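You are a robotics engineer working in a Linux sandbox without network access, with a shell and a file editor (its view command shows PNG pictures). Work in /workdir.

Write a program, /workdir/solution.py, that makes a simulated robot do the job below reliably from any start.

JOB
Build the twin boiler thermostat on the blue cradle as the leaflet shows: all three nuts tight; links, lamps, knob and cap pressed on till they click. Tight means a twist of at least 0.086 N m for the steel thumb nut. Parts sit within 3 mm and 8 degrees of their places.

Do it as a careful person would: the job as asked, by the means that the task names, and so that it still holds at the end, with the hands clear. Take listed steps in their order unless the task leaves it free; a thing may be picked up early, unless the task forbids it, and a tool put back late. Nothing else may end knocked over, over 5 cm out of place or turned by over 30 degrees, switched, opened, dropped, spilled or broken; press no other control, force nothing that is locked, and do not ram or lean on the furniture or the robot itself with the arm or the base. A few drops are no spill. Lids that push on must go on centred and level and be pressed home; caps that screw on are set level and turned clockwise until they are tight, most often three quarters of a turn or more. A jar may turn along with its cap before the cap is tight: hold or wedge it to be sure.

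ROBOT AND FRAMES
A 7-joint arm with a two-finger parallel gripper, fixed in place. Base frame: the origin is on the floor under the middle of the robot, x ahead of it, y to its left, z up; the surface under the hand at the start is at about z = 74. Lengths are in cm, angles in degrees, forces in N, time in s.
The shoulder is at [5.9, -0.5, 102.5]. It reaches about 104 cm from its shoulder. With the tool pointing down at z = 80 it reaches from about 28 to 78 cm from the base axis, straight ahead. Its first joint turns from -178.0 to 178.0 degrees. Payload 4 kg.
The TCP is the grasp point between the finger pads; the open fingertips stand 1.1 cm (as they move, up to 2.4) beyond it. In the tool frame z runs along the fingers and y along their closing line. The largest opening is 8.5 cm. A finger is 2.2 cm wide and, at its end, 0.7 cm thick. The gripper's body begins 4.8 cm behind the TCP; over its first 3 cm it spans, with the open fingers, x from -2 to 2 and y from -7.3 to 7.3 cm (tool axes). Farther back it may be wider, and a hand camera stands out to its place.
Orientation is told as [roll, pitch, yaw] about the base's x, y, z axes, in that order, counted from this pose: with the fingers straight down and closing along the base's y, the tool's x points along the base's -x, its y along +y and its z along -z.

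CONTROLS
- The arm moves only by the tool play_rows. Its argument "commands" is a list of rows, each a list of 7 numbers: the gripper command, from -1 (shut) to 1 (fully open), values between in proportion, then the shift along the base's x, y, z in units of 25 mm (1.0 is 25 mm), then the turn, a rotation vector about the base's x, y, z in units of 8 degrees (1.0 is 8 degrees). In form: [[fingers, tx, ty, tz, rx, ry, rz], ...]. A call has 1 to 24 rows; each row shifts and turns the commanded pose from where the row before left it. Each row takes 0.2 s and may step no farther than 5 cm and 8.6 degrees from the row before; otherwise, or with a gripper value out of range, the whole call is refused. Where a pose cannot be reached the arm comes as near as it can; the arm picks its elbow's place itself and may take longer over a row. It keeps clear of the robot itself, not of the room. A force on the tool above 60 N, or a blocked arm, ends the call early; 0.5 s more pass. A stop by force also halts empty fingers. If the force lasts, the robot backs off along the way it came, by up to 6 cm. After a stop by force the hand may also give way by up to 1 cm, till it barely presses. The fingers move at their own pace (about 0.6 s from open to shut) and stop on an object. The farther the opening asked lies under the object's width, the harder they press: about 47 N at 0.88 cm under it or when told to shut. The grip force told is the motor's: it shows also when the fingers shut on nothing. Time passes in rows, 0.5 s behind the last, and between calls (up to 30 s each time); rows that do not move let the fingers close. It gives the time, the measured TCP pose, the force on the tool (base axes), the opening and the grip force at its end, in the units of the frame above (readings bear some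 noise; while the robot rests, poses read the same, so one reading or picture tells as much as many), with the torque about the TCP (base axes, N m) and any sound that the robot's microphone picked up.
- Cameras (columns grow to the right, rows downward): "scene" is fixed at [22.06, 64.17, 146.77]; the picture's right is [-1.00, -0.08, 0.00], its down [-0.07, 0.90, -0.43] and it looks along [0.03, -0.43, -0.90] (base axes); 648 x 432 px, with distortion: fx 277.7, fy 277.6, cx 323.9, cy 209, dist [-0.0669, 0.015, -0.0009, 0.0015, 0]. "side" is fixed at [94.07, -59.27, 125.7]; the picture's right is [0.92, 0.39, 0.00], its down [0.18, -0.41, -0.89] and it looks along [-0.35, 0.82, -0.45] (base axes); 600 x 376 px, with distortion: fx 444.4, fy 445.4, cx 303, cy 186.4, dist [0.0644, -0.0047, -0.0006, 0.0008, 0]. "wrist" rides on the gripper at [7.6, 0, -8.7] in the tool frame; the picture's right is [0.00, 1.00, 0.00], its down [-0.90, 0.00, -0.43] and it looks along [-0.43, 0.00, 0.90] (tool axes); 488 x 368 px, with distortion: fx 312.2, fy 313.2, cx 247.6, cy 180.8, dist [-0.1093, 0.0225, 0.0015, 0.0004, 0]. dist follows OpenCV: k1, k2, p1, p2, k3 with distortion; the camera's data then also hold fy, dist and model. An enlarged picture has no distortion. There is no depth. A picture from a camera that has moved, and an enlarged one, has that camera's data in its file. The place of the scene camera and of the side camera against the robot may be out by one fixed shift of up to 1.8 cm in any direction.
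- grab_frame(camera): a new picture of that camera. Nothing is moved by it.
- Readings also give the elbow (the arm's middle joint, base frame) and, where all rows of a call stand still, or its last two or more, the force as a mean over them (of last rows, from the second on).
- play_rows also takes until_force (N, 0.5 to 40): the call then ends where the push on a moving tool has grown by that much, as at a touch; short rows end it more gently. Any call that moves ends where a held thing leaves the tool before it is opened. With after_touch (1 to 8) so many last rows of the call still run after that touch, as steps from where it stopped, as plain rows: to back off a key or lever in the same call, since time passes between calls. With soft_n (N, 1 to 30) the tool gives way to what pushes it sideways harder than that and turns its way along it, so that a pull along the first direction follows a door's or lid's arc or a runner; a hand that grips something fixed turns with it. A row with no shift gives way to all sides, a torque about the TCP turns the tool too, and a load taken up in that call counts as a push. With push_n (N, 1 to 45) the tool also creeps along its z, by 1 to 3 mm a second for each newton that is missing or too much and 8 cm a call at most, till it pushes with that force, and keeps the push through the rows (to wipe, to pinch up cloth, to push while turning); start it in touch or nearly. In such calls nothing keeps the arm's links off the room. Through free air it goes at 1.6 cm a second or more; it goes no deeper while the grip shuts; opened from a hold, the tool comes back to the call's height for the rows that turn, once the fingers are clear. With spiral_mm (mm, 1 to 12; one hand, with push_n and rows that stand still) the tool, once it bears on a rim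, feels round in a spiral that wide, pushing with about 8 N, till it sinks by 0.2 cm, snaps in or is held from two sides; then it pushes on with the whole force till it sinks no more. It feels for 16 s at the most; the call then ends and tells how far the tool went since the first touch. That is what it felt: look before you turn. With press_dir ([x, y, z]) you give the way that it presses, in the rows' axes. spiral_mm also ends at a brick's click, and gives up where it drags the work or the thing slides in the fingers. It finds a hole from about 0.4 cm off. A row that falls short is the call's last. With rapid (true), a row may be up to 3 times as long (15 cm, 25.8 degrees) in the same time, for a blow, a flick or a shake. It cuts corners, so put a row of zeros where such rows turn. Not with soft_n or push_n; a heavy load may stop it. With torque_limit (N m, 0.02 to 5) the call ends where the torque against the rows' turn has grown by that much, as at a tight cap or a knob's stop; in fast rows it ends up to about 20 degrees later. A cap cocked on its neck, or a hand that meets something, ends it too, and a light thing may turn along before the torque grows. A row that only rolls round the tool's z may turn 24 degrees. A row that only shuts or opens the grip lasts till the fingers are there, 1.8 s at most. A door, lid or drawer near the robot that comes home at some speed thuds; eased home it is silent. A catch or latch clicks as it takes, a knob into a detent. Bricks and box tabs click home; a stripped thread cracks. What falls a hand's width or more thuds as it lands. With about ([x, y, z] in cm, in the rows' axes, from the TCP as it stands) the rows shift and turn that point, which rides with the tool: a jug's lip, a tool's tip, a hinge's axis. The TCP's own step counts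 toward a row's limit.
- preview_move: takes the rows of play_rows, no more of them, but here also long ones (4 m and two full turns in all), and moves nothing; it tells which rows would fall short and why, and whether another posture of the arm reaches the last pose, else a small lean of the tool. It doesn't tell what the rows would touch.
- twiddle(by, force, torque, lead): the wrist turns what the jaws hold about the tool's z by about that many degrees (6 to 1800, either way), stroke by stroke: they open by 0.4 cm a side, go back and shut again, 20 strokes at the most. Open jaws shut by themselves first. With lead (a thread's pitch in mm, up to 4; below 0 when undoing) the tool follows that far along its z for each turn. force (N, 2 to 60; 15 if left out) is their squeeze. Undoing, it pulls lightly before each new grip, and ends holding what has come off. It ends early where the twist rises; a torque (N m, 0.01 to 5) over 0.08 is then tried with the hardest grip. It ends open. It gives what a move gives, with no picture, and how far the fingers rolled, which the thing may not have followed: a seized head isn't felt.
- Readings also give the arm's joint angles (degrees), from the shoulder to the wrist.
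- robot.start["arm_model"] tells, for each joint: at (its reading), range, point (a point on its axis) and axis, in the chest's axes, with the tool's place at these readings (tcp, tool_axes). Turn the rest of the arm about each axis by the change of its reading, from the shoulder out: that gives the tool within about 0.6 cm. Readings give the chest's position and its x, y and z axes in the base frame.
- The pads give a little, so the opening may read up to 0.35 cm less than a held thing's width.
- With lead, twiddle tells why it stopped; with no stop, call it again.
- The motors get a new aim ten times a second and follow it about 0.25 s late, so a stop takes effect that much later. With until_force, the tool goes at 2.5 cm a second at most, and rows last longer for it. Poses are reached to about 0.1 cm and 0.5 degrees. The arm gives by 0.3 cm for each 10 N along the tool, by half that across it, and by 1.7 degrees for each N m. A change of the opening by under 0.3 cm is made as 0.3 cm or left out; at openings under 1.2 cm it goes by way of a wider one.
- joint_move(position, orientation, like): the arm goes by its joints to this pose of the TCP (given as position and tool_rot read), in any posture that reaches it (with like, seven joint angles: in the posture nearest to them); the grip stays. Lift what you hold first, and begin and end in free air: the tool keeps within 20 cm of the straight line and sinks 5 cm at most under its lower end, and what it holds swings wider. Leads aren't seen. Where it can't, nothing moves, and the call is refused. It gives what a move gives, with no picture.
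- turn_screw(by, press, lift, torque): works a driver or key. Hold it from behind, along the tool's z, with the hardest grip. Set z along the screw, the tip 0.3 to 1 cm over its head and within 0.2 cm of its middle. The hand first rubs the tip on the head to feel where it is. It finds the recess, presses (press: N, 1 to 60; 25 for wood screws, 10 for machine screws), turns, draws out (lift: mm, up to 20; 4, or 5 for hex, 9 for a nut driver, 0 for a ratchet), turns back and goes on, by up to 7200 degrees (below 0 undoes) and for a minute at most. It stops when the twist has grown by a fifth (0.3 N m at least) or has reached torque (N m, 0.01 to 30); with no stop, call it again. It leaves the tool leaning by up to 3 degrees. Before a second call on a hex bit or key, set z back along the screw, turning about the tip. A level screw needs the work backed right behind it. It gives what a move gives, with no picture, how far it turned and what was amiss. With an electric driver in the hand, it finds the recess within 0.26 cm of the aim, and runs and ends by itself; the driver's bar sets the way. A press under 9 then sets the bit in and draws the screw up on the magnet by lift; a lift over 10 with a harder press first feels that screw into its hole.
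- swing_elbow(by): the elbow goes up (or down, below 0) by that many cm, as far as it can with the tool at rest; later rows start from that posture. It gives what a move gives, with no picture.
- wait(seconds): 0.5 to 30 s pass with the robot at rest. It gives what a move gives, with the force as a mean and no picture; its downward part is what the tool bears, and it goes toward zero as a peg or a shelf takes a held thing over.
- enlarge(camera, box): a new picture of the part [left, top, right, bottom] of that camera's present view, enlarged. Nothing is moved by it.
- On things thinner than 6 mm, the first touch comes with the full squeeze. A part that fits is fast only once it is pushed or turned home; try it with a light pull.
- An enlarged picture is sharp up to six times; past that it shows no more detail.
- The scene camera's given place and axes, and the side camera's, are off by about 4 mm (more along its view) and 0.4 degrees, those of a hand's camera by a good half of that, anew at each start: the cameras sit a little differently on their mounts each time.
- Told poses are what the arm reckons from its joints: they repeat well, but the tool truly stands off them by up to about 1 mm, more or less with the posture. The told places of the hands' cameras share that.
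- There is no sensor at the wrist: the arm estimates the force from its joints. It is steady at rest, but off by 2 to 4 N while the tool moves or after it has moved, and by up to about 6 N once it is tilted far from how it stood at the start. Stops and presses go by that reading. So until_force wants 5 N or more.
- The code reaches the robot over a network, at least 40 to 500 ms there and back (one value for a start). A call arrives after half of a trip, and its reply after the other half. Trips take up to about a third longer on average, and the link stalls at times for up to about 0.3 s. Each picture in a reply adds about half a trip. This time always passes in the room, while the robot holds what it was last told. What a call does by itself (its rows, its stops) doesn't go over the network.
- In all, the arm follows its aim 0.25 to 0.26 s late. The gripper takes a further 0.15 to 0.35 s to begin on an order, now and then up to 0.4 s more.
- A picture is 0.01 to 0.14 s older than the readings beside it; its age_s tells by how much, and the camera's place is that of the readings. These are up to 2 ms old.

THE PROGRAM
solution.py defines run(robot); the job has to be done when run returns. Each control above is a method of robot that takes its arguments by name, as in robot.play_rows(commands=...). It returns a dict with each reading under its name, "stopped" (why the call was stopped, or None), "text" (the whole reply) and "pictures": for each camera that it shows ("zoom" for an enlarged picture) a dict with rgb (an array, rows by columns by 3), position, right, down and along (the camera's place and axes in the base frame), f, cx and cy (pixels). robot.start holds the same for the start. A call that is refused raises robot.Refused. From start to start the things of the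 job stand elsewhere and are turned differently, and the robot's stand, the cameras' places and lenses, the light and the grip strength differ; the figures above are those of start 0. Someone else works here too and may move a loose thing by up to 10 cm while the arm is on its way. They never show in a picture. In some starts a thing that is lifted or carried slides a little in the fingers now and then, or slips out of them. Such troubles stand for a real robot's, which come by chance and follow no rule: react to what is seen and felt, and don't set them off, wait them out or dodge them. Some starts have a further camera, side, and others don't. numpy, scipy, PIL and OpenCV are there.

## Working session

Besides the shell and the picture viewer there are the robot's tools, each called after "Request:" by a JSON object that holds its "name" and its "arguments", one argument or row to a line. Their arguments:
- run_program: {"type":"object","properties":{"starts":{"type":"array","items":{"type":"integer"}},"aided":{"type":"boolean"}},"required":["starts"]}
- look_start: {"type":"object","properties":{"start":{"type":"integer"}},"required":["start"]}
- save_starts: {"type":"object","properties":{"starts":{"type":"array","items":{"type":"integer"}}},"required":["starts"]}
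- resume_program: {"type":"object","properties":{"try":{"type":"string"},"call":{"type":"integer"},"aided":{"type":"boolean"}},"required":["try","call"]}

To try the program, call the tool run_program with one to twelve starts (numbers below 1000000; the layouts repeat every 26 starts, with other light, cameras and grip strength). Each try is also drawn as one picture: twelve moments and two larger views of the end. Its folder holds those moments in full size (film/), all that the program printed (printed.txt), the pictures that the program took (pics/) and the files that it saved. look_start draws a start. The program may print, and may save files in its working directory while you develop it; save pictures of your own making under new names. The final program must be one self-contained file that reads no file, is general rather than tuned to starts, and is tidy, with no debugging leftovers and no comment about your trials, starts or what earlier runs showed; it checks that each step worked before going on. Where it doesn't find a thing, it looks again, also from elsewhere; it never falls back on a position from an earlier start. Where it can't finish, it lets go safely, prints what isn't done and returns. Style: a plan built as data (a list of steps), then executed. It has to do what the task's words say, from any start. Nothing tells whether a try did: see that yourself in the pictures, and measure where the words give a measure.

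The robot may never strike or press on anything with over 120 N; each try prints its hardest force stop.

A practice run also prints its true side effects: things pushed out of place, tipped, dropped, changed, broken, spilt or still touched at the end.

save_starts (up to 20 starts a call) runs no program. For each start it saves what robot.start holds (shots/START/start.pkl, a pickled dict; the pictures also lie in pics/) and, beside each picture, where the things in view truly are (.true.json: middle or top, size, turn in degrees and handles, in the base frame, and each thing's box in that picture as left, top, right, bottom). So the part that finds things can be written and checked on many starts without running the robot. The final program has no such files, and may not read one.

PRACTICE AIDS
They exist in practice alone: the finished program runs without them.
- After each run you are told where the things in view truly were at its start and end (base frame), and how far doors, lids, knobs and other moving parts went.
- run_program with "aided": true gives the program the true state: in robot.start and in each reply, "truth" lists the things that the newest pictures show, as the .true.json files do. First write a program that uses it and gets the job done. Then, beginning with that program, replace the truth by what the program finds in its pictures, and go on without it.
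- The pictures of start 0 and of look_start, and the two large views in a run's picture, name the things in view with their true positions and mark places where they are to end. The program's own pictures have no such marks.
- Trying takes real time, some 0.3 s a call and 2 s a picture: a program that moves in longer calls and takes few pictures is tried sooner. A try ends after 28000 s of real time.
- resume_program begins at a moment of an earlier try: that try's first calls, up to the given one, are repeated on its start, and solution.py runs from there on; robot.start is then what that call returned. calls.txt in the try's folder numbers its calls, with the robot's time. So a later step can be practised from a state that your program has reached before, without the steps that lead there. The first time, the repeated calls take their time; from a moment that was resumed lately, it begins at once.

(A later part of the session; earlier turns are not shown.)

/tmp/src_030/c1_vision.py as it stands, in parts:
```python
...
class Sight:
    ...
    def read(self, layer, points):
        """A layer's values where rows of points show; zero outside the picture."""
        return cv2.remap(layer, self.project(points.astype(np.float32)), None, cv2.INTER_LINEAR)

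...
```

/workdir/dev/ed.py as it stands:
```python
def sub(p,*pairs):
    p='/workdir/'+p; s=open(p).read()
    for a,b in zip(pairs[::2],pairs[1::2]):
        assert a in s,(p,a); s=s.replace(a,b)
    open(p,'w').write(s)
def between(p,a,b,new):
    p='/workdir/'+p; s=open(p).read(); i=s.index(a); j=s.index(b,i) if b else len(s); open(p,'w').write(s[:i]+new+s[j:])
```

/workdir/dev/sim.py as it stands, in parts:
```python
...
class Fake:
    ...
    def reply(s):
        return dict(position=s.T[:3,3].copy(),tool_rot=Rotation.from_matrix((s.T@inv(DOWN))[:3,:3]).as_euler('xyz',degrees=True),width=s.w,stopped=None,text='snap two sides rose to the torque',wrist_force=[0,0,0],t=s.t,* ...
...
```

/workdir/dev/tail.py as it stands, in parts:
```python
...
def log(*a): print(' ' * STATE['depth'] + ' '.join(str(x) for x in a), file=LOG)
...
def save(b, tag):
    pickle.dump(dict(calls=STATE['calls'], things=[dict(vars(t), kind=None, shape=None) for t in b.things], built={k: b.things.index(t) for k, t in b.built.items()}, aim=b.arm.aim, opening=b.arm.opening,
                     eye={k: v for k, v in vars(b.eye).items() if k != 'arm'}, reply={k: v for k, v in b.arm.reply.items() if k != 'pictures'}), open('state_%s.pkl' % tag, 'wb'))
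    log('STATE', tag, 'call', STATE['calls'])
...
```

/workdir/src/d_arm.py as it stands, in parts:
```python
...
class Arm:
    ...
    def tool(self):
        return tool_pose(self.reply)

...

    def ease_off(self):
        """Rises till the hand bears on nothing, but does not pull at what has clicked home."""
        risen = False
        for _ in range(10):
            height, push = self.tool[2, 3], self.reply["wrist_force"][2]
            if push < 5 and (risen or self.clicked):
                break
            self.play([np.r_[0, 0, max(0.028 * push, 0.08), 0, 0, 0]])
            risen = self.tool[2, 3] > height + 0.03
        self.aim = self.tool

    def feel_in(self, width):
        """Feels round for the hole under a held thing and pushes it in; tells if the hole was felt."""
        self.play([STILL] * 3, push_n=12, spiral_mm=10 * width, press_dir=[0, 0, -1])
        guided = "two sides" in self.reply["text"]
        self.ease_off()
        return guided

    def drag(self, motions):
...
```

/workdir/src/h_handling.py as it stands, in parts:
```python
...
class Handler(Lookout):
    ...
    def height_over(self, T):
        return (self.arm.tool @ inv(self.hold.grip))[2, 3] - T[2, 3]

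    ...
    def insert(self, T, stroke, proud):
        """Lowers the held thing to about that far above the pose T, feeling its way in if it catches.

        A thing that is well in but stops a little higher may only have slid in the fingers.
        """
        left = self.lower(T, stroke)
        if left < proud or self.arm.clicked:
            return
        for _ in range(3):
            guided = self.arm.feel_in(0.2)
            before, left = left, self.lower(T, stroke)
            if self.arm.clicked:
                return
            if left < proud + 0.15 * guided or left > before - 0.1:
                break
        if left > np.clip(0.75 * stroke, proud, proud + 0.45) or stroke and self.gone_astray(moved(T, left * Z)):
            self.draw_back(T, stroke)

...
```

```bash
cd /workdir && cat > dev/spirals.py <<'E'
import sys,glob,re,numpy as np
for f in sorted(g for r in sys.argv[1:] for g in glob.glob(f'/workdir/runs/{r}*/log.txt')):
    L=open(f).read().split('\n'); step=None
    pos=lambda l: np.array(eval(re.search(r't\d+ (\[[^]]*\])',l).group(1)))
    for i,l in enumerate(L):
        if '> do' in l: step=l.strip()[5:].split(' (')[0]
        if 'spiral_mm' in l:
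            j=next((j for j in range(i,min(i+30,len(L))) if '= lower' in L[j]),None)
            if j is None: continue
            b=next(float(L[k].split()[-1]) for k in range(i,0,-1) if '= lower' in L[k])
            last=next(L[k] for k in range(j,i-1,-1) if L[k].strip().startswith('#'))
            p,q=pos(l),pos(last); left=float(L[j].split()[-1])
            print(f.split('/')[-2][:3]+'/'+f.split('/')[-2][9:],step[:16].ljust(16),'%.2f -> %.2f -> %.2f'%(b,left+p[2]-q[2],left),'drift %.2f'%np.hypot(*(q-p)[:2]),'n',j-i-2,'2s' if 'two sides' in l else '')
E
python3 dev/spirals.py 026 027 029 032 033 034 035 036
```

```text
026/10 back plate       4.86 -> -0.02 -> 0.01 drift 0.06 n 1 
026/10 back plate       0.72 -> 0.04 -> 0.03 drift 0.04 n 0 2s
026/10 right terminal b 0.33 -> 0.03 -> 0.03 drift 0.02 n 1 
026/10 right link       0.61 -> 0.04 -> 0.04 drift 0.01 n 0 2s
026/10 safety limiter   4.91 -> -0.09 -> -0.09 drift 0.01 n 0 2s
026/10 left nut         0.69 -> 0.37 -> 0.38 drift 0.00 n 1 
026/10 right nut        0.69 -> 0.34 -> 0.34 drift 0.01 n 1 
026/11 back plate       0.55 -> -0.01 -> -0.01 drift 0.01 n 0 
026/11 left gland       1.41 -> 0.02 -> 0.02 drift 0.01 n 0 2s
026/11 right gland      1.25 -> -0.07 -> -0.06 drift 0.02 n 2 
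026/11 middle nut       0.74 -> 0.41 -> 0.41 drift 0.04 n 1 
026/11 left nut         0.72 -> 0.32 -> 0.33 drift 0.02 n 1 
026/11 green lamp       0.90 -> -0.06 -> -0.06 drift 0.01 n 0 2s
026/11 knob             1.03 -> 0.12 -> 0.12 drift 0.02 n 0 2s
026/15 back plate       0.31 -> 0.01 -> 0.02 drift 0.05 n 1 
026/15 right gland      1.11 -> 0.02 -> 0.02 drift 0.01 n 0 2s
026/15 right nut        0.86 -> 0.47 -> 0.48 drift 0.06 n 1 
026/15 green lamp       0.96 -> 0.08 -> 0.08 drift 0.02 n 0 2s
026/15 knob             1.22 -> 0.17 -> 0.17 drift 0.03 n 0 2s
026/15 reset cap        0.60 -> 0.07 -> 0.07 drift 0.00 n 0 2s
026/16 back plate       0.74 -> 0.08 -> 0.08 drift 0.01 n 0 2s
026/16 left link        0.57 -> 0.01 -> 0.01 drift 0.07 n 0 2s
026/16 knob             1.11 -> 0.16 -> 0.16 drift 0.01 n 0 2s
026/18 back plate       0.58 -> 0.01 -> 0.01 drift 0.05 n 1 
026/18 right gland      1.29 -> -0.04 -> -0.04 drift 0.00 n 0 2s
026/18 left terminal bl 0.41 -> 0.11 -> 0.12 drift 0.06 n 2 
026/18 left nut         0.78 -> 0.39 -> 0.39 drift 0.01 n 2 
026/18 right nut        0.75 -> 0.39 -> 0.39 drift 0.00 n 1 
026/18 green lamp       0.84 -> 0.01 -> 0.03 drift 0.03 n 2 
026/18 red lamp         0.90 -> 0.06 -> 0.08 drift 0.05 n 2 
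026/19 back plate       0.48 -> 0.04 -> 0.03 drift 0.05 n 1 
026/19 right gland      1.27 -> -0.07 -> -0.07 drift 0.02 n 0 2s
026/19 left link        0.86 -> 0.25 -> 0.25 drift 0.01 n 0 2s
026/19 right nut        0.69 -> 0.26 -> 0.27 drift 0.10 n 2 
026/19 red lamp         0.79 -> -0.05 -> -0.04 drift 0.01 n 2 
026/4 left gland       1.38 -> 0.01 -> 0.01 drift 0.00 n 0 2s
026/4 left link        0.56 -> 0.01 -> 0.01 drift 0.04 n 0 2s
026/4 right link       0.64 -> 0.08 -> 0.10 drift 0.13 n 1 
026/4 knob             1.17 -> 0.08 -> 0.08 drift 0.02 n 0 2s
026/7 left gland       1.39 -> 0.06 -> 0.06 drift 0.07 n 1 
026/7 left link        0.76 -> 0.24 -> 0.24 drift 0.01 n 0 2s
026/7 right nut        0.73 -> 0.31 -> 0.31 drift 0.01 n 2 
026/7 green lamp       0.91 -> 0.07 -> 0.09 drift 0.02 n 1 
027/0 back plate       0.26 -> 0.22 -> 0.22 drift 0.01 n 0 
027/0 left sleeve      5.06 -> 0.09 -> 0.09 drift 0.03 n 1 
027/0 left gland       1.45 -> 0.34 -> 0.34 drift 0.02 n 0 2s
027/0 right gland      1.50 -> 0.18 -> 0.18 drift 0.01 n 0 2s
027/0 right gland      1.44 -> 0.09 -> 0.09 drift 0.01 n 0 2s
027/0 left link        1.06 -> 0.40 -> 0.40 drift 0.02 n 0 2s
027/0 right link       0.75 -> 0.14 -> 0.15 drift 0.05 n 0 2s
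027/0 control thermost 0.33 -> 0.31 -> 0.31 drift 0.04 n 1 
027/0 clamp bar        0.84 -> -0.07 -> -0.07 drift 0.01 n 0 2s
027/0 middle nut       0.77 -> 0.39 -> 0.39 drift 0.02 n 1 
027/0 left nut         0.69 -> 0.30 -> 0.31 drift 0.00 n 1 
027/0 right nut        0.70 -> 0.34 -> 0.34 drift 0.01 n 1 
027/0 green lamp       1.11 -> 0.17 -> 0.18 drift 0.02 n 0 2s
027/0 knob             1.05 -> 0.01 -> 0.01 drift 0.05 n 0 2s
027/12 back plate       0.59 -> 0.06 -> 0.07 drift 0.06 n 1 
027/12 left nut         0.77 -> 0.39 -> 0.40 drift 0.00 n 1 
027/12 right nut        0.67 -> 0.21 -> 0.21 drift 0.01 n 2 
027/12 knob             1.13 -> 0.14 -> 0.14 drift 0.00 n 0 2s
027/14 right link       0.68 -> 0.14 -> 0.16 drift 0.02 n 1 
027/14 left nut         0.74 -> 0.43 -> 0.43 drift 0.01 n 1 
027/14 knob             1.14 -> 0.15 -> 0.15 drift 0.01 n 0 2s
027/14 reset cap        1.02 -> 1.02 -> 1.02 drift 0.13 n 2 
027/14 reset cap        1.03 -> 1.02 -> 1.06 drift 0.10 n 2 
027/14 reset cap        1.02 -> 1.00 -> 1.02 drift 0.07 n 1 
027/14 reset cap        1.01 -> 1.00 -> 1.02 drift 0.11 n 1 
027/14 reset cap        1.02 -> 1.01 -> 1.02 drift 0.17 n 1 
027/14 reset cap        1.02 -> 1.02 -> 0.98 drift 0.19 n 1 
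027/20 left gland       1.30 -> -0.05 -> -0.05 drift 0.01 n 0 2s
027/20 right gland      1.33 -> -0.01 -> -0.01 drift 0.04 n 0 2s
027/20 reset cap        0.63 -> 0.02 -> 0.02 drift 0.01 n 0 2s
027/24 left gland       1.48 -> 0.21 -> 0.21 drift 0.00 n 2 
027/24 right gland      1.37 -> 0.06 -> 0.06 drift 0.02 n 0 2s
027/25 back plate       0.50 -> 0.02 -> 0.02 drift 0.01 n 0 2s
027/25 right gland      1.32 -> 0.09 -> 0.11 drift 0.06 n 2 
027/25 right nut        0.71 -> 0.34 -> 0.34 drift 0.07 n 2 
027/25 knob             1.09 -> 0.13 -> 0.13 drift 0.01 n 0 2s
027/3 back plate       0.47 -> 0.04 -> 0.03 drift 0.01 n 1 
027/3 right gland      1.39 -> 0.04 -> 0.04 drift 0.11 n 1 
027/3 left nut         0.71 -> 0.33 -> 0.33 drift 0.05 n 1 
027/3 right nut        0.78 -> 0.30 -> 0.29 drift 0.06 n 1 
027/3 green lamp       0.93 -> -0.06 -> -0.06 drift 0.00 n 0 2s
027/3 knob             1.19 -> 0.11 -> 0.11 drift 0.03 n 0 2s
027/3 reset cap        0.60 -> -0.01 -> -0.01 drift 0.02 n 0 2s
027/8 right sleeve     4.70 -> -0.27 -> -0.28 drift 0.01 n 0 2s
027/8 control thermost 0.50 -> 0.50 -> 0.50 drift 0.06 n 3 
029/14 left terminal bl 0.33 -> 0.05 -> 0.07 drift 0.06 n 8 
029/14 right nut        0.72 -> 0.38 -> 0.39 drift 0.06 n 9 
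029/14 reset cap        0.56 -> 0.02 -> 0.02 drift 0.04 n 2 2s
029/24 left gland       1.17 -> 0.03 -> 0.02 drift 0.05 n 2 2s
029/24 right gland      1.15 -> -0.10 -> -0.08 drift 0.04 n 2 2s
029/26 left gland       1.27 -> 0.00 -> -0.00 drift 0.05 n 6 
029/26 left nut         0.68 -> 0.38 -> 0.70 drift 0.28 n 9 
029/8 right link       0.66 -> 0.14 -> 0.16 drift 0.14 n 4 
029/8 middle nut       0.65 -> 0.39 -> 0.38 drift 0.13 n 9 
029/8 right nut        0.74 -> 0.43 -> 0.43 drift 0.13 n 9 
032/12 back plate       0.74 -> 0.14 -> 0.14 drift 0.07 n 4 
032/12 right gland      1.40 -> 0.04 -> 0.04 drift 0.04 n 1 2s
032/15 back plate       0.44 -> 0.04 -> 0.04 drift 0.03 n 2 2s
032/15 left sleeve      4.98 -> 0.04 -> 0.04 drift 0.12 n 6 
032/6 left gland       1.46 -> 0.08 -> 0.09 drift 0.03 n 1 2s
033/1 clamp bar        1.40 -> 0.17 -> 0.16 drift 0.11 n 1 2s
033/19 left link        0.78 -> 0.77 -> 0.80 drift 0.20 n 5 
033/19 left link        0.76 -> 0.75 -> 0.72 drift 0.15 n 5 
033/19 right link       0.81 -> 0.81 -> 0.81 drift 0.19 n 4 
033/19 right link       0.75 -> 0.74 -> 0.78 drift 0.21 n 5 
033/4 back plate       0.43 -> 0.05 -> 0.05 drift 0.08 n 10 
033/4 left terminal bl 0.32 -> 0.07 -> 0.06 drift 0.04 n 7 
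033/9 back plate       0.43 -> 0.01 -> 0.01 drift 0.04 n 10 
034/30 back plate       5.25 -> 5.16 -> 5.01 drift 0.35 n 8 
034/30 back plate       5.01 -> 0.35 -> 0.35 drift 0.01 n 1 2s
034/30 back plate       0.84 -> 0.14 -> 0.11 drift 0.01 n 2 2s
034/30 left link        0.69 -> 0.11 -> 0.11 drift 0.02 n 2 2s
034/32 back plate       0.48 -> -0.01 -> 0.00 drift 0.01 n 8 
034/32 left gland       1.29 -> -0.01 -> -0.01 drift 0.14 n 6 
034/33 middle nut       0.77 -> 0.38 -> 0.73 drift 0.27 n 10 
034/33 middle nut       0.67 -> 0.35 -> 0.35 drift 0.04 n 10 
034/33 knob             1.14 -> 0.73 -> 0.75 drift 0.09 n 7 
034/33 knob             0.75 -> 0.74 -> 0.73 drift 0.11 n 8 
034/33 knob             1.03 -> 0.73 -> 0.74 drift 0.08 n 8 
034/33 knob             0.74 -> 0.72 -> 0.73 drift 0.04 n 7 
034/33 knob             1.06 -> 0.77 -> 0.78 drift 0.04 n 8 
034/33 knob             0.78 -> 0.77 -> 0.78 drift 0.02 n 8 
034/33 knob             0.80 -> 0.69 -> 0.73 drift 0.07 n 9 
034/33 knob             0.87 -> 0.86 -> 0.86 drift 0.17 n 7 
034/33 knob             0.90 -> 0.90 -> 0.89 drift 0.07 n 7 
034/33 knob             1.18 -> 0.76 -> 0.78 drift 0.10 n 6 
034/33 knob             0.78 -> 0.73 -> 0.76 drift 0.15 n 10 
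035/30 back plate       4.91 -> 0.32 -> 0.33 drift 0.09 n 9 
035/30 back plate       5.01 -> 0.36 -> 0.37 drift 0.03 n 3 2s
035/30 back plate       0.81 -> 0.14 -> 0.13 drift 0.04 n 2 2s
035/34 back plate       0.70 -> 0.02 -> 0.03 drift 0.03 n 2 2s
036/35 left gland       1.35 -> 0.01 -> 0.01 drift 0.04 n 2 2s
036/35 right link       0.61 -> 0.11 -> 0.11 drift 0.12 n 6 
036/35 safety limiter   4.73 -> 4.72 -> 4.71 drift 0.08 n 8 
036/35 safety limiter   4.71 -> 4.71 -> 4.71 drift 0.13 n 8 
036/35 middle nut       0.72 -> 0.43 -> 0.75 drift 0.30 n 9 
036/35 right nut        0.65 -> 0.41 -> 0.71 drift 0.34 n 9 
036/35 right nut        0.70 -> 0.41 -> 0.72 drift 0.37 n 10 
036/35 right nut        0.73 -> 0.33 -> 0.33 drift 0.01 n 10 
036/36 back plate       0.78 -> 0.14 -> 0.13 drift 0.06 n 2 2s
036/36 left nut         0.68 -> 0.40 -> 0.41 drift 0.15 n 7 
036/36 reset cap        0.54 -> -0.07 -> -0.05 drift 0.06 n 2 2s
036/37 back plate       0.33 -> -0.01 -> 0.01 drift 0.06 n 6 
036/37 right link       0.70 -> 0.12 -> 0.13 drift 0.12 n 6 
036/37 knob             1.20 -> 0.14 -> 0.17 drift 0.03 n 2 2s
036/38 back plate       0.65 -> 0.02 -> 0.04 drift 0.01 n 2 2s
036/38 left terminal bl 0.26 -> -0.05 -> -0.02 drift 0.02 n 8 
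036/38 hood             1.15 -> 0.04 -> 0.03 drift 0.03 n 2 2s
036/38 right nut        0.68 -> 0.38 -> 0.39 drift 0.18 n 8 
036/38 knob             1.14 -> 0.14 -> 0.13 drift 0.03 n 2 2s
036/38 reset cap        0.56 -> 0.01 -> 0.05 drift 0.01 n 8 
```

```bash
cd /workdir && python3 - <<'E'
exec(open('/workdir/dev/ed.py').read())
sub('src/d_arm.py','''    def ease_off(self):
        """Rises till the hand bears on nothing, but does not pull at what has clicked home."""
        risen = False
        for _ in range(10):
            height, push = self.tool[2, 3], self.reply["wrist_force"][2]
            if push < 5 and (risen or self.clicked):
                break
''','''    def ease_off(self, home):
        """Rises till the hand bears on nothing, but does not pull at a thing that is home."""
        risen = False
        for _ in range(10):
            height, push = self.tool[2, 3], self.reply["wrist_force"][2]
            if push < 5 and (risen or home):
                break
''','''        guided = "two sides" in self.reply["text"]
        self.ease_off()
        return guided
''','''        return "two sides" in self.reply["text"]
''','''                break
        self.ease_off()
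''','''                break
        self.ease_off(self.clicked)
''')
sub('src/h_handling.py','''            guided = self.arm.feel_in(0.2)
''','''            guided = self.arm.feel_in(0.2)
            self.arm.ease_off(self.arm.clicked or self.height_over(T) < proud)
''')
E
grep -n "ease_off\|feel_in" src/*.py dev/sim.py
cat > ends.py <<'E'
import sys,glob
from PIL import Image, ImageDraw
fs=sorted(f for r in sys.argv[1:] for f in glob.glob(f'runs/{r}*/film.png'))
W=Image.new('RGB',(640*2,260*((len(fs)+1)//2)))
for i,f in enumerate(fs):
    d=f.rsplit('/',1)[0]; last=Image.open(sorted(glob.glob(d+'/film/*.png'))[-1]).convert('RGB')
    a=last.resize((330,220)); b=Image.open(f).crop((695,600,1225,1000)).resize((310,234))
    x,y=640*(i%2),260*(i//2); W.paste(a,(x,y+14)); W.paste(b,(x+330,y+14)); ImageDraw.Draw(W).text((x+3,y+1),d[5:])
W.save('v.png')
E
python3 ends.py 036; python3 -c "
from PIL import Image;import glob
print(Image.open(sorted(glob.glob('runs/036_start35/film/*.png'))[-1]).size)"; ls runs/036_start35/pics | tail -4
```

```text
src/d_arm.py:132:    def ease_off(self, home):
src/d_arm.py:143:    def feel_in(self, width):
src/d_arm.py:178:        self.ease_off(self.clicked)
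src/h_handling.py:173:            guided = self.arm.feel_in(0.2)
src/h_handling.py:174:            self.arm.ease_off(self.arm.clicked or self.height_over(T) < proud)
(640, 400)
866_zoom.json
866_zoom.png
867_zoom.json
867_zoom.png
```

View /workdir/v.png

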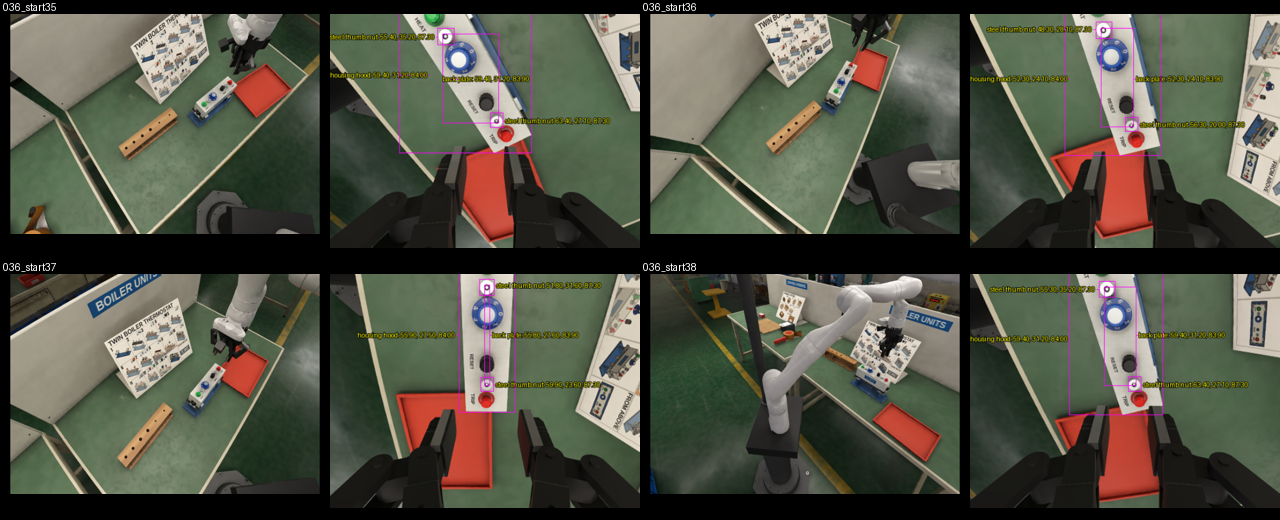

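```bash
cd /workdir && cat src/a_geometry.py src/b2_kinds.py
```

```text
import functools
import itertools
from collections import namedtuple

import cv2
import numpy as np
from scipy.spatial import ConvexHull
from scipy.spatial.transform import Rotation

# ---------------------------------------------------------------------------------------------
# Poses (4 x 4 matrices, cm) and shapes (unions of convex solids)
# ---------------------------------------------------------------------------------------------
X, Y, Z = np.eye(3)


def unit(v):
    v = np.asarray(v, float)
    return v / np.maximum(np.linalg.norm(v, axis=-1, keepdims=True), 1e-12)


def norm(v):
    return float(np.linalg.norm(v))


def pose(rot=None, at=(0, 0, 0)):
    T = np.eye(4)
    T[:3, 3] = at
    if rot is not None:
        T[:3, :3] = rot
    return T


def shift(x=0.0, y=0.0, z=0.0):
    return pose(at=(x, y, z))


def turn(axis, degrees):
    return pose(cv2.Rodrigues(unit(axis) * np.radians(degrees))[0])


def inv(T):
    return pose(T[:3, :3].T, -T[:3, :3].T @ T[:3, 3])


def apply(T, points):
    """Points moved by one pose, or by each of many."""
    if T.ndim == 2:
        return np.asarray(points) @ T[:3, :3].T + T[:3, 3]
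    return points @ T[..., :3, :3].swapaxes(-1, -2) + T[..., None, :3, 3]


def moved(T, by):
    return pose(T[:3, :3], T[:3, 3] + by)


def distance(A, B):
    return norm(A[:3, 3] - B[:3, 3])


def turn_between(A, B):
    """The rotation vector (degrees, outer axes) that takes A's orientation to B's."""
    return Rotation.from_matrix(B[:3, :3] @ A[:3, :3].T).as_rotvec(degrees=True)


def stepped(T, steps, axes, pivot):
    """T after each step: a shift along the axes and a rotation vector about them, through the pivot."""
    steps = np.atleast_2d(steps)
    R = Rotation.from_rotvec(steps[:, 3:] @ axes.T, degrees=True).as_matrix()
    poses = np.tile(np.eye(4), (len(steps), 1, 1))
    poses[:, :3, :3] = R @ T[:3, :3]
    poses[:, :3, 3] = R @ (T[:3, 3] - pivot) + pivot + steps[:, :3] @ axes.T
    return poses


def spun(T, rotvec, about):
    """T turned by a rotation vector (degrees, outer axes) about a point."""
    R = cv2.Rodrigues(np.radians(np.asarray(rotvec, float)))[0]
    return pose(R @ T[:3, :3], R @ (T[:3, 3] - about) + about)


def swing(a, b):
    """The smallest rotation vector (degrees) that takes direction a to direction b."""
    axis = np.cross(a, b)
    if norm(axis) < 1e-6 and np.dot(a, b) < 0:
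        axis = np.cross(a, X if abs(a[0]) < 0.9 else Y)
    return unit(axis) * angle(a, b)


def angle(a, b):
    return float(np.degrees(np.arccos(np.clip(np.dot(unit(a), unit(b)), -1, 1))))


def heading(v):
    return float(np.degrees(np.arctan2(v[1], v[0])))


def wrap(degrees, period=360.0):
    return (degrees + period / 2) % period - period / 2


class Solid:
    """A convex solid lofted through rings of points, each counter-clockwise about the loft.

    A bevelled solid has a core, whose edges run along the middle of the bevels.
    """

    def __init__(self, colour, rings, core=None):
        self.colour, self.core = colour, core
        self.rings = rings = np.asarray(rings, float)
        after = np.roll(rings, -1, axis=1)
        sides = unit(np.cross((after - rings)[:-1] + (after - rings)[1:],
                              np.diff(rings + after, axis=0)))
        cap = np.broadcast_to(unit(np.cross(rings[0], after[0]).sum(0)), rings[:1].shape)
        faces = np.concatenate([-cap, sides, cap])
        self.edges = np.concatenate([
            np.stack([rings, after, faces[:-1], faces[1:]], 2).reshape(-1, 4, 3),
            np.stack([rings[:-1], rings[1:], np.roll(sides, 1, axis=1), sides], 2).reshape(-1, 4, 3)])
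        self.points = rings.reshape(-1, 3)
        normals = np.concatenate([-cap[0, :1], cap[0, :1], sides.reshape(-1, 3)])
        self.planes = np.c_[normals, (normals @ self.points.T).max(1)]

    def placed(self, T):
        return Solid(self.colour, apply(T, self.rings), self.core and self.core.placed(T))


def block(colour, xs, ys, zs, bevel=0.0):
    """A box; a single number stands for a range that is symmetric about zero."""
    (x0, x1), (y0, y1), (z0, z1) = [sorted(r) if np.ndim(r) else (-r, r) for r in (xs, ys, zs)]

    def ring(z, inset, cut=0.0):
        a, b, c, d = x0 + inset, x1 - inset, y0 + inset, y1 - inset
        if not cut:
            return [(a, c, z), (b, c, z), (b, d, z), (a, d, z)]
        return [(a + cut, c, z), (b - cut, c, z), (b, c + cut, z), (b, d - cut, z),
                (b - cut, d, z), (a + cut, d, z), (a, d - cut, z), (a, c + cut, z)]

    core = Solid(colour, [ring(z0 + bevel / 2, bevel / 2), ring(z1 - bevel / 2, bevel / 2)])
    if not bevel:
        return core
    return Solid(colour, [ring(z0, bevel, 0.002), ring(z0 + bevel, 0, bevel),
                          ring(z1 - bevel, 0, bevel), ring(z1, bevel, 0.002)], core)


def circle(radius, z, at=(0, 0), sides=20, phase=0.0):
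    """A round outline, or with 12 sides or fewer a polygon with its corners on that radius."""
    t = np.arange(sides) * 2 * np.pi / sides + np.radians(phase)
    if sides > 12:
        radius = radius * (1 + (np.pi / sides) ** 2 / 3)
    return np.c_[at[0] + radius * np.cos(t), at[1] + radius * np.sin(t), np.full(sides, z)]


def rod(colour, profile, at=(0, 0), sides=20, phase=0.0):
    """A solid of revolution about z from (radius, z) pairs."""
    return Solid(colour, [circle(r, z, at, sides, phase) for r, z in profile])


def mark(outline, normal=Z):
    """The edges of a hole or a print on a face."""
    outline = np.asarray(outline, float)
    normals = np.broadcast_to(np.asarray(normal, float), outline.shape)
    return np.stack([outline, np.roll(outline, -1, axis=0), normals, normals], 1)


def seam(outline):
    """The edges of a line that runs round a thing's sides."""
    edges = mark(outline)
    edges[:, 2:] = unit(np.cross(edges[:, 1] - edges[:, 0], Z))[:, None]
    return edges


class Shape:
    """Solids, with the edges that a camera can see and the planes that bound them."""

    def __init__(self, solids, marks=(), faint=()):
        self.solids = list(solids) + list(faint)
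        groups = [(s.edges, 1.0, 0.0 if s.core else 1.0) for s in solids]
        groups += [(s.core.edges, 0.0, 0.3) for s in solids if s.core] + [(m, 0.0, 1.0) for m in marks]
        self.edges = np.concatenate([g[0] for g in groups])
        self.rim_weight, self.face_weight = (
            np.concatenate([np.full(len(g[0]), g[k]) for g in groups]) for k in (1, 2))
        bend = (self.edges[:, 2] * self.edges[:, 3]).sum(1)
        self.face_weight[(bend > np.cos(np.radians(52))) & (self.rim_weight > 0)] = 0
        self.planes = np.concatenate([s.planes for s in self.solids]).astype(np.float32)
        self.first_plane = np.cumsum([0] + [len(s.planes) for s in self.solids[:-1]])
        self.points = np.concatenate([s.points for s in self.solids])
        self.low, self.high = self.points.min(0), self.points.max(0)
        self.middle = (self.low + self.high) / 2
        self.radius = np.linalg.norm(self.points - self.middle, axis=1).max()

    def skin(self):
        """Points spread over the outer surface, with their normals and colours."""
        hulls = [ConvexHull(s.points) for s in self.solids]
        corners = np.concatenate([h.points[h.simplices] for h in hulls])
        normals = np.concatenate([h.equations[:, :3] for h in hulls])
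        colours = np.concatenate([[s.colour] * len(h.simplices) for s, h in zip(self.solids, hulls)])
        areas = np.linalg.norm(np.cross(corners[:, 1] - corners[:, 0], corners[:, 2] - corners[:, 0]), axis=1)
        for colour in set(colours):
            areas[colours == colour] /= np.sqrt(areas[colours == colour].sum())
        dice = np.random.default_rng(0)
        k = dice.choice(len(areas), 1200, p=areas / areas.sum())
        points = np.einsum("nc,nci->ni", dice.dirichlet([1, 1, 1], len(k)), corners[k])
        outer = self.distance(points + 0.01 * normals[k]) > 0
        return points[outer], normals[k][outer], colours[k][outer]

    def wire(self):
        """Points along all edges, close enough together to show where the shape meets another."""
        a, b = self.edges[:, 0], self.edges[:, 1]
        counts = (np.linalg.norm(b - a, axis=1) / 0.3).astype(int) + 1
        points = np.concatenate([np.linspace(p, q, n + 1) for p, q, n in zip(a, b, counts)])
        return points[np.unique((points / 0.15).round(), axis=0, return_index=True)[1]]

    def hides(self, T, points, eye, skin=0.02):
        """Which points are hidden from the eye by this shape at pose T."""
        back = inv(T)
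        points, eye = apply(back, points), apply(back, eye)
        rays = eye - points
        share = np.clip(((self.middle - points) * rays).sum(1) / (rays * rays).sum(1), 0, 1)
        near = np.linalg.norm(points + share[:, None] * rays - self.middle, axis=1) < self.radius
        hidden = np.zeros(len(points), bool)
        if near.any():
            room = self.planes[:, 3:] - skin - self.planes[:, :3] @ points[near].T.astype(np.float32)
            rate = self.planes[:, :3] @ rays[near].T.astype(np.float32)
            cross = room / np.where(rate == 0, 1e-9, rate)
            enter = np.maximum.reduceat(np.where(rate < 0, cross, 0), self.first_plane)
            leave = np.minimum.reduceat(np.where(rate >= 0, cross, 1), self.first_plane)
            hidden[near] = (np.maximum(enter, 0) < np.minimum(leave, 1)).any(0)
        return hidden

    def distance(self, points):
        """The distance of points (own frame) from the surface; near corners it comes out less."""
        beyond = self.planes[:, :3] @ points.T.astype(np.float32) - self.planes[:, 3:]
        return np.maximum.reduceat(beyond, self.first_plane).min(0)


def gap(one, other, far=1.0):
    """The room between two (shape, pose) pairs, up to far."""
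    if norm(apply(one[1], one[0].middle) - apply(other[1], other[0].middle)) < one[0].radius + other[0].radius + far:
        for (a, A), (b, B) in ((one, other), (other, one)):
            T = inv(B) @ A
            corners = apply(T, a.points)
            if (corners.min(0) > b.high + far).any() or (corners.max(0) < b.low - far).any():
                break
            points = apply(T, a.wire)
            points = points[((points > b.low - far) & (points < b.high + far)).all(1)]
            far = min(far, b.distance(points).min()) if len(points) else far
    return float(far)


def spaced(points, apart, most):
    """The indices of the first points that lie that far apart."""
    kept, free = [], np.ones(len(points), bool)
    while free.any() and len(kept) < most:
        kept.append(int(free.argmax()))
        free &= np.linalg.norm(points - points[kept[-1]], axis=1) > apart
    return kept


# A pinch closes along an axis of the thing, at that width, on a face or a line. The face is the
# ranges of x, y and z that the pads may touch. Without an axis it closes from any side.
Pinch = namedtuple("Pinch", "axis width face")


def pinch(axis, width, xs=0.0, ys=0.0, zs=0.0):
    return Pinch(axis, width, np.array([r if np.ndim(r) else (-r, r) for r in (xs, ys, zs)], float))


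def thermostat_pinches(stem):
    return [pinch(Y, 4.25, xs=1.5, zs=(0.2, 2.6)), pinch(X, 3.4, ys=1.9, zs=(0.2, 2.1)), stem]


# The fold is how often a thing looks the same in a turn about its z; a round thing has 0.
# Decks are the heights on it at which other things may lie. A dial is round, but keeps its turn.
# Turned over, a thing looks plainly different, or "nearly" or "wholly" alike but does not fit so,
# or is "the same".
Kind = namedtuple("Kind", "count fold pinches decks dial turned_over", defaults=[(), (), False, None])
KINDS = {
    "bench": Kind(1, 1, decks=[0.0]), "cradle": Kind(1, 2, decks=[0.8, 6.2]), "tray": Kind(1, 2, decks=[0.4]),
    "rack": Kind(1, 1, decks=[6.18]), "leaflet": Kind(1, 1),
    "hood": Kind(1, 1, [pinch(Y, 5.8, xs=10, zs=(0, 5.6)), pinch(Z, 5.6, 10, 2.9, (2.8, 2.8))], [5.6]),
    "plate": Kind(1, 2, [pinch(Y, 5.78, xs=10, zs=(0, 0.97))], [0.97]),
    "control": Kind(1, 2, thermostat_pinches(pinch(None, 0.6, zs=(3.5, 5.9))), [2.6]),
    "limiter": Kind(1, 2, thermostat_pinches(pinch(None, 1.0, zs=(2.6, 5.4))), [2.6]),
    "bar": Kind(1, 2, [pinch(Y, 2.0, xs=4.4, zs=(0, 0.79)), pinch(Z, 0.79, 4.4, 1.0, (0.4, 0.4))], [0.79],
                turned_over="the same"),
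    "sleeve": Kind(2, 6, [pinch(Y, 1.72, xs=0.5, zs=(5.2, 6.05)), pinch(None, 1.18, zs=(0.2, 5.2))]),
    "knob": Kind(1, 0, [pinch(None, 2.38, zs=(0.25, 1.77)), pinch(None, 3.6, zs=(0, 0.25))], dial=True),
    "link": Kind(2, 2, [pinch(Y, 2.6, xs=0.55, zs=(0, 1.47)), pinch(X, 1.11, ys=1.3, zs=(0, 1.47))], [1.53],
                 turned_over="nearly"),
    "terminal": Kind(2, 2, [pinch(Y, 3.61, xs=0.6, zs=(0.1, 1.7)), pinch(X, 1.42, ys=1.7, zs=(0.1, 1.7))], [1.8]),
    "gland": Kind(2, 1, [pinch(Y, 2.98, xs=0.15, zs=(0, 2.0)), pinch(X, 2.7, (0.7, 0.7), 0.4, (0.6, 1.4)),
                         pinch(Z, 2.0, (-0.1, 0.95), 0.55, (1.0, 1.0))], [2.0], turned_over="the same"),
    "green lamp": Kind(1, 0, [pinch(None, 1.49, zs=(0.1, 1.19))]),
    "red lamp": Kind(1, 0, [pinch(None, 1.49, zs=(0.1, 1.19))]),
    "cap": Kind(1, 0, [pinch(None, 1.77, zs=(0, 1.62))], turned_over="nearly"),
    "nut": Kind(3, 0, [pinch(None, 1.58, zs=(0.04, 0.94))], turned_over="wholly"),
}
RACK_HOLES = {"green lamp": [(-12, 6.18)], "red lamp": [(-8, 6.18)], "sleeve": [(-3.6, 0.98), (0.8, 0.98)],
              "control": [(5.8, 6.18), (11.6, 6.18)], "limiter": [(5.8, 6.18), (11.6, 6.18)]}


class Thing:
    def __init__(self, name, at):
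        self.name, self.kind, self.shape, self.pose = name, KINDS[name], SHAPES[name], at
        self.built_in = self.examined = self.tumbled = False
        self.refusals = self.turnings = 0
        self.shunned, self.put_down, self.dragged_from = [], [], []

    @property
    def middle(self):
        return apply(self.pose, self.shape.middle)

    @property
    def decks(self):
        """The heights at which something may lie on this thing; a small, loose one bears nothing."""
        return [self.pose[2, 3] + z for z in self.kind.decks if self.built_in or self.shape.radius > 8]


def bodies(things, without=()):
    """The shapes and poses of what stands on the bench, which is always the first of the things."""
    return [(thing.shape, thing.pose) for thing in things[1:] if thing not in without]


def inland(points, things):
    """How far points lie inside the edges of the bench."""
    bench = things[0]
    points = apply(inv(bench.pose), points)
    return np.minimum(points - bench.shape.low, bench.shape.high - points)[..., :2].min(-1)


@functools.lru_cache(maxsize=None)
def mass_centre(name):
    solids = SHAPES[name].solids
    return np.average([s.points.mean(0) for s in solids], 0, [ConvexHull(s.points).volume for s in solids])


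Rest = namedtuple("Rest", "pose steadiness")


def same_side_up(name, A, B):
    fold = KINDS[name].fold or 72
    return max(apply(turn(Z, 360 * k / fold), A[2, :3]) @ B[2, :3] for k in range(fold)) > 0.985


@functools.lru_cache(maxsize=None)
def rests(name):
    """The ways a thing lies on a level top, each with the angle by which it must lean to fall."""
    kind, hull, centre = KINDS[name], ConvexHull(SHAPES[name].points), mass_centre(name)
    found = []
    for plane in sorted(hull.equations, key=lambda plane: plane[2]):
        up = -plane[:3]
        T = shift(z=-plane[3]) @ spun(np.eye(4), swing(up, Z), np.zeros(3))
        if any(same_side_up(name, T, rest.pose) for rest in found):
            continue
        points, (x, y, z) = apply(T, hull.points), apply(T, centre)
        foot = points[points[:, 2] < 0.03, :2].astype(np.float32)
        steadiness = np.degrees(np.arctan2(cv2.pointPolygonTest(cv2.convexHull(foot), (x, y), True), z))
        if steadiness > 5 and (up[2] > -0.1 or kind.turned_over != "the same"):
            found.append(Rest(T if kind.fold else like(name, T, T), steadiness))
    return found if kind.pinches else found[:1]


@functools.lru_cache(maxsize=None)
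def twins(name):
    """The turns about its z that make no difference to a thing."""
    count = 1 if KINDS[name].dial else KINDS[name].fold or 24
    return np.array([turn(Z, 360 * k / count) for k in range(count)])


def overturn(name):
    """The turn, in a thing's own frame, that swaps its top and its underside."""
    return shift(z=SHAPES[name].high[2]) @ turn(X, 180)


def like(name, T, model):
    """Of the poses that look like T, the one that is turned most like the model.

    A round thing that lies on its side has its y level.
    """
    if {"the same": T[2, 2] < -0.2, "wholly": T[:3, 2] @ model[:3, 2] < 0}.get(KINDS[name].turned_over):
        T = T @ overturn(name)
    fold, x = KINDS[name].fold, T[:3, :3].T @ model[:3, :2]
    spin = heading([x[0, 0] + x[1, 1], x[1, 0] - x[0, 1]] if fold or abs(T[2, 2]) > 0.7 else T[2, :2])
    return T @ turn(Z, spin - wrap(spin, 360 / fold) if fold else spin)


def lowest(shape, T):
    return apply(T, shape.points)[:, 2].min()


def levelled(name, T, things):
    """T laid exactly as the thing rests, if it nearly lies so on the bench or on another thing."""
    shape = SHAPES[name]
    middle = apply(T, shape.middle)
    ups = [apply(turn(Z, a), up) for up in [Z] + [rest.pose[2, :3] for rest in rests(name)]
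           for a in np.arange(0, 360, 360 / (KINDS[name].fold or 360))]
    up = T[:3, :3] @ max(ups, key=lambda up: up @ T[2, :3])
    flat = spun(T, swing(up, Z), middle)
    for dock in (t.pose @ shift(x, 0, z) for t in things if t.name == "rack" for x, z in RACK_HOLES.get(name, ())):
        if distance(dock, T) < 1 and T[2, 2] > 0.997:
            return moved(flat, (dock[2, 3] - flat[2, 3]) * Z)
    levels = [TABLE] + [z for t in things[1:] for z in t.decks
                        if (np.abs(apply(inv(t.pose), middle)) < t.shape.high)[:2].all()]
    drops = [z - level for level in levels for z in (lowest(shape, flat), flat[2, 3])[:1 + (flat[2, 2] > 0.999)]]
    drop = min(drops, key=abs)
    return moved(flat, -drop * Z) if abs(drop) < 0.5 and angle(up, Z) < 2 + 3 / shape.radius else None
```

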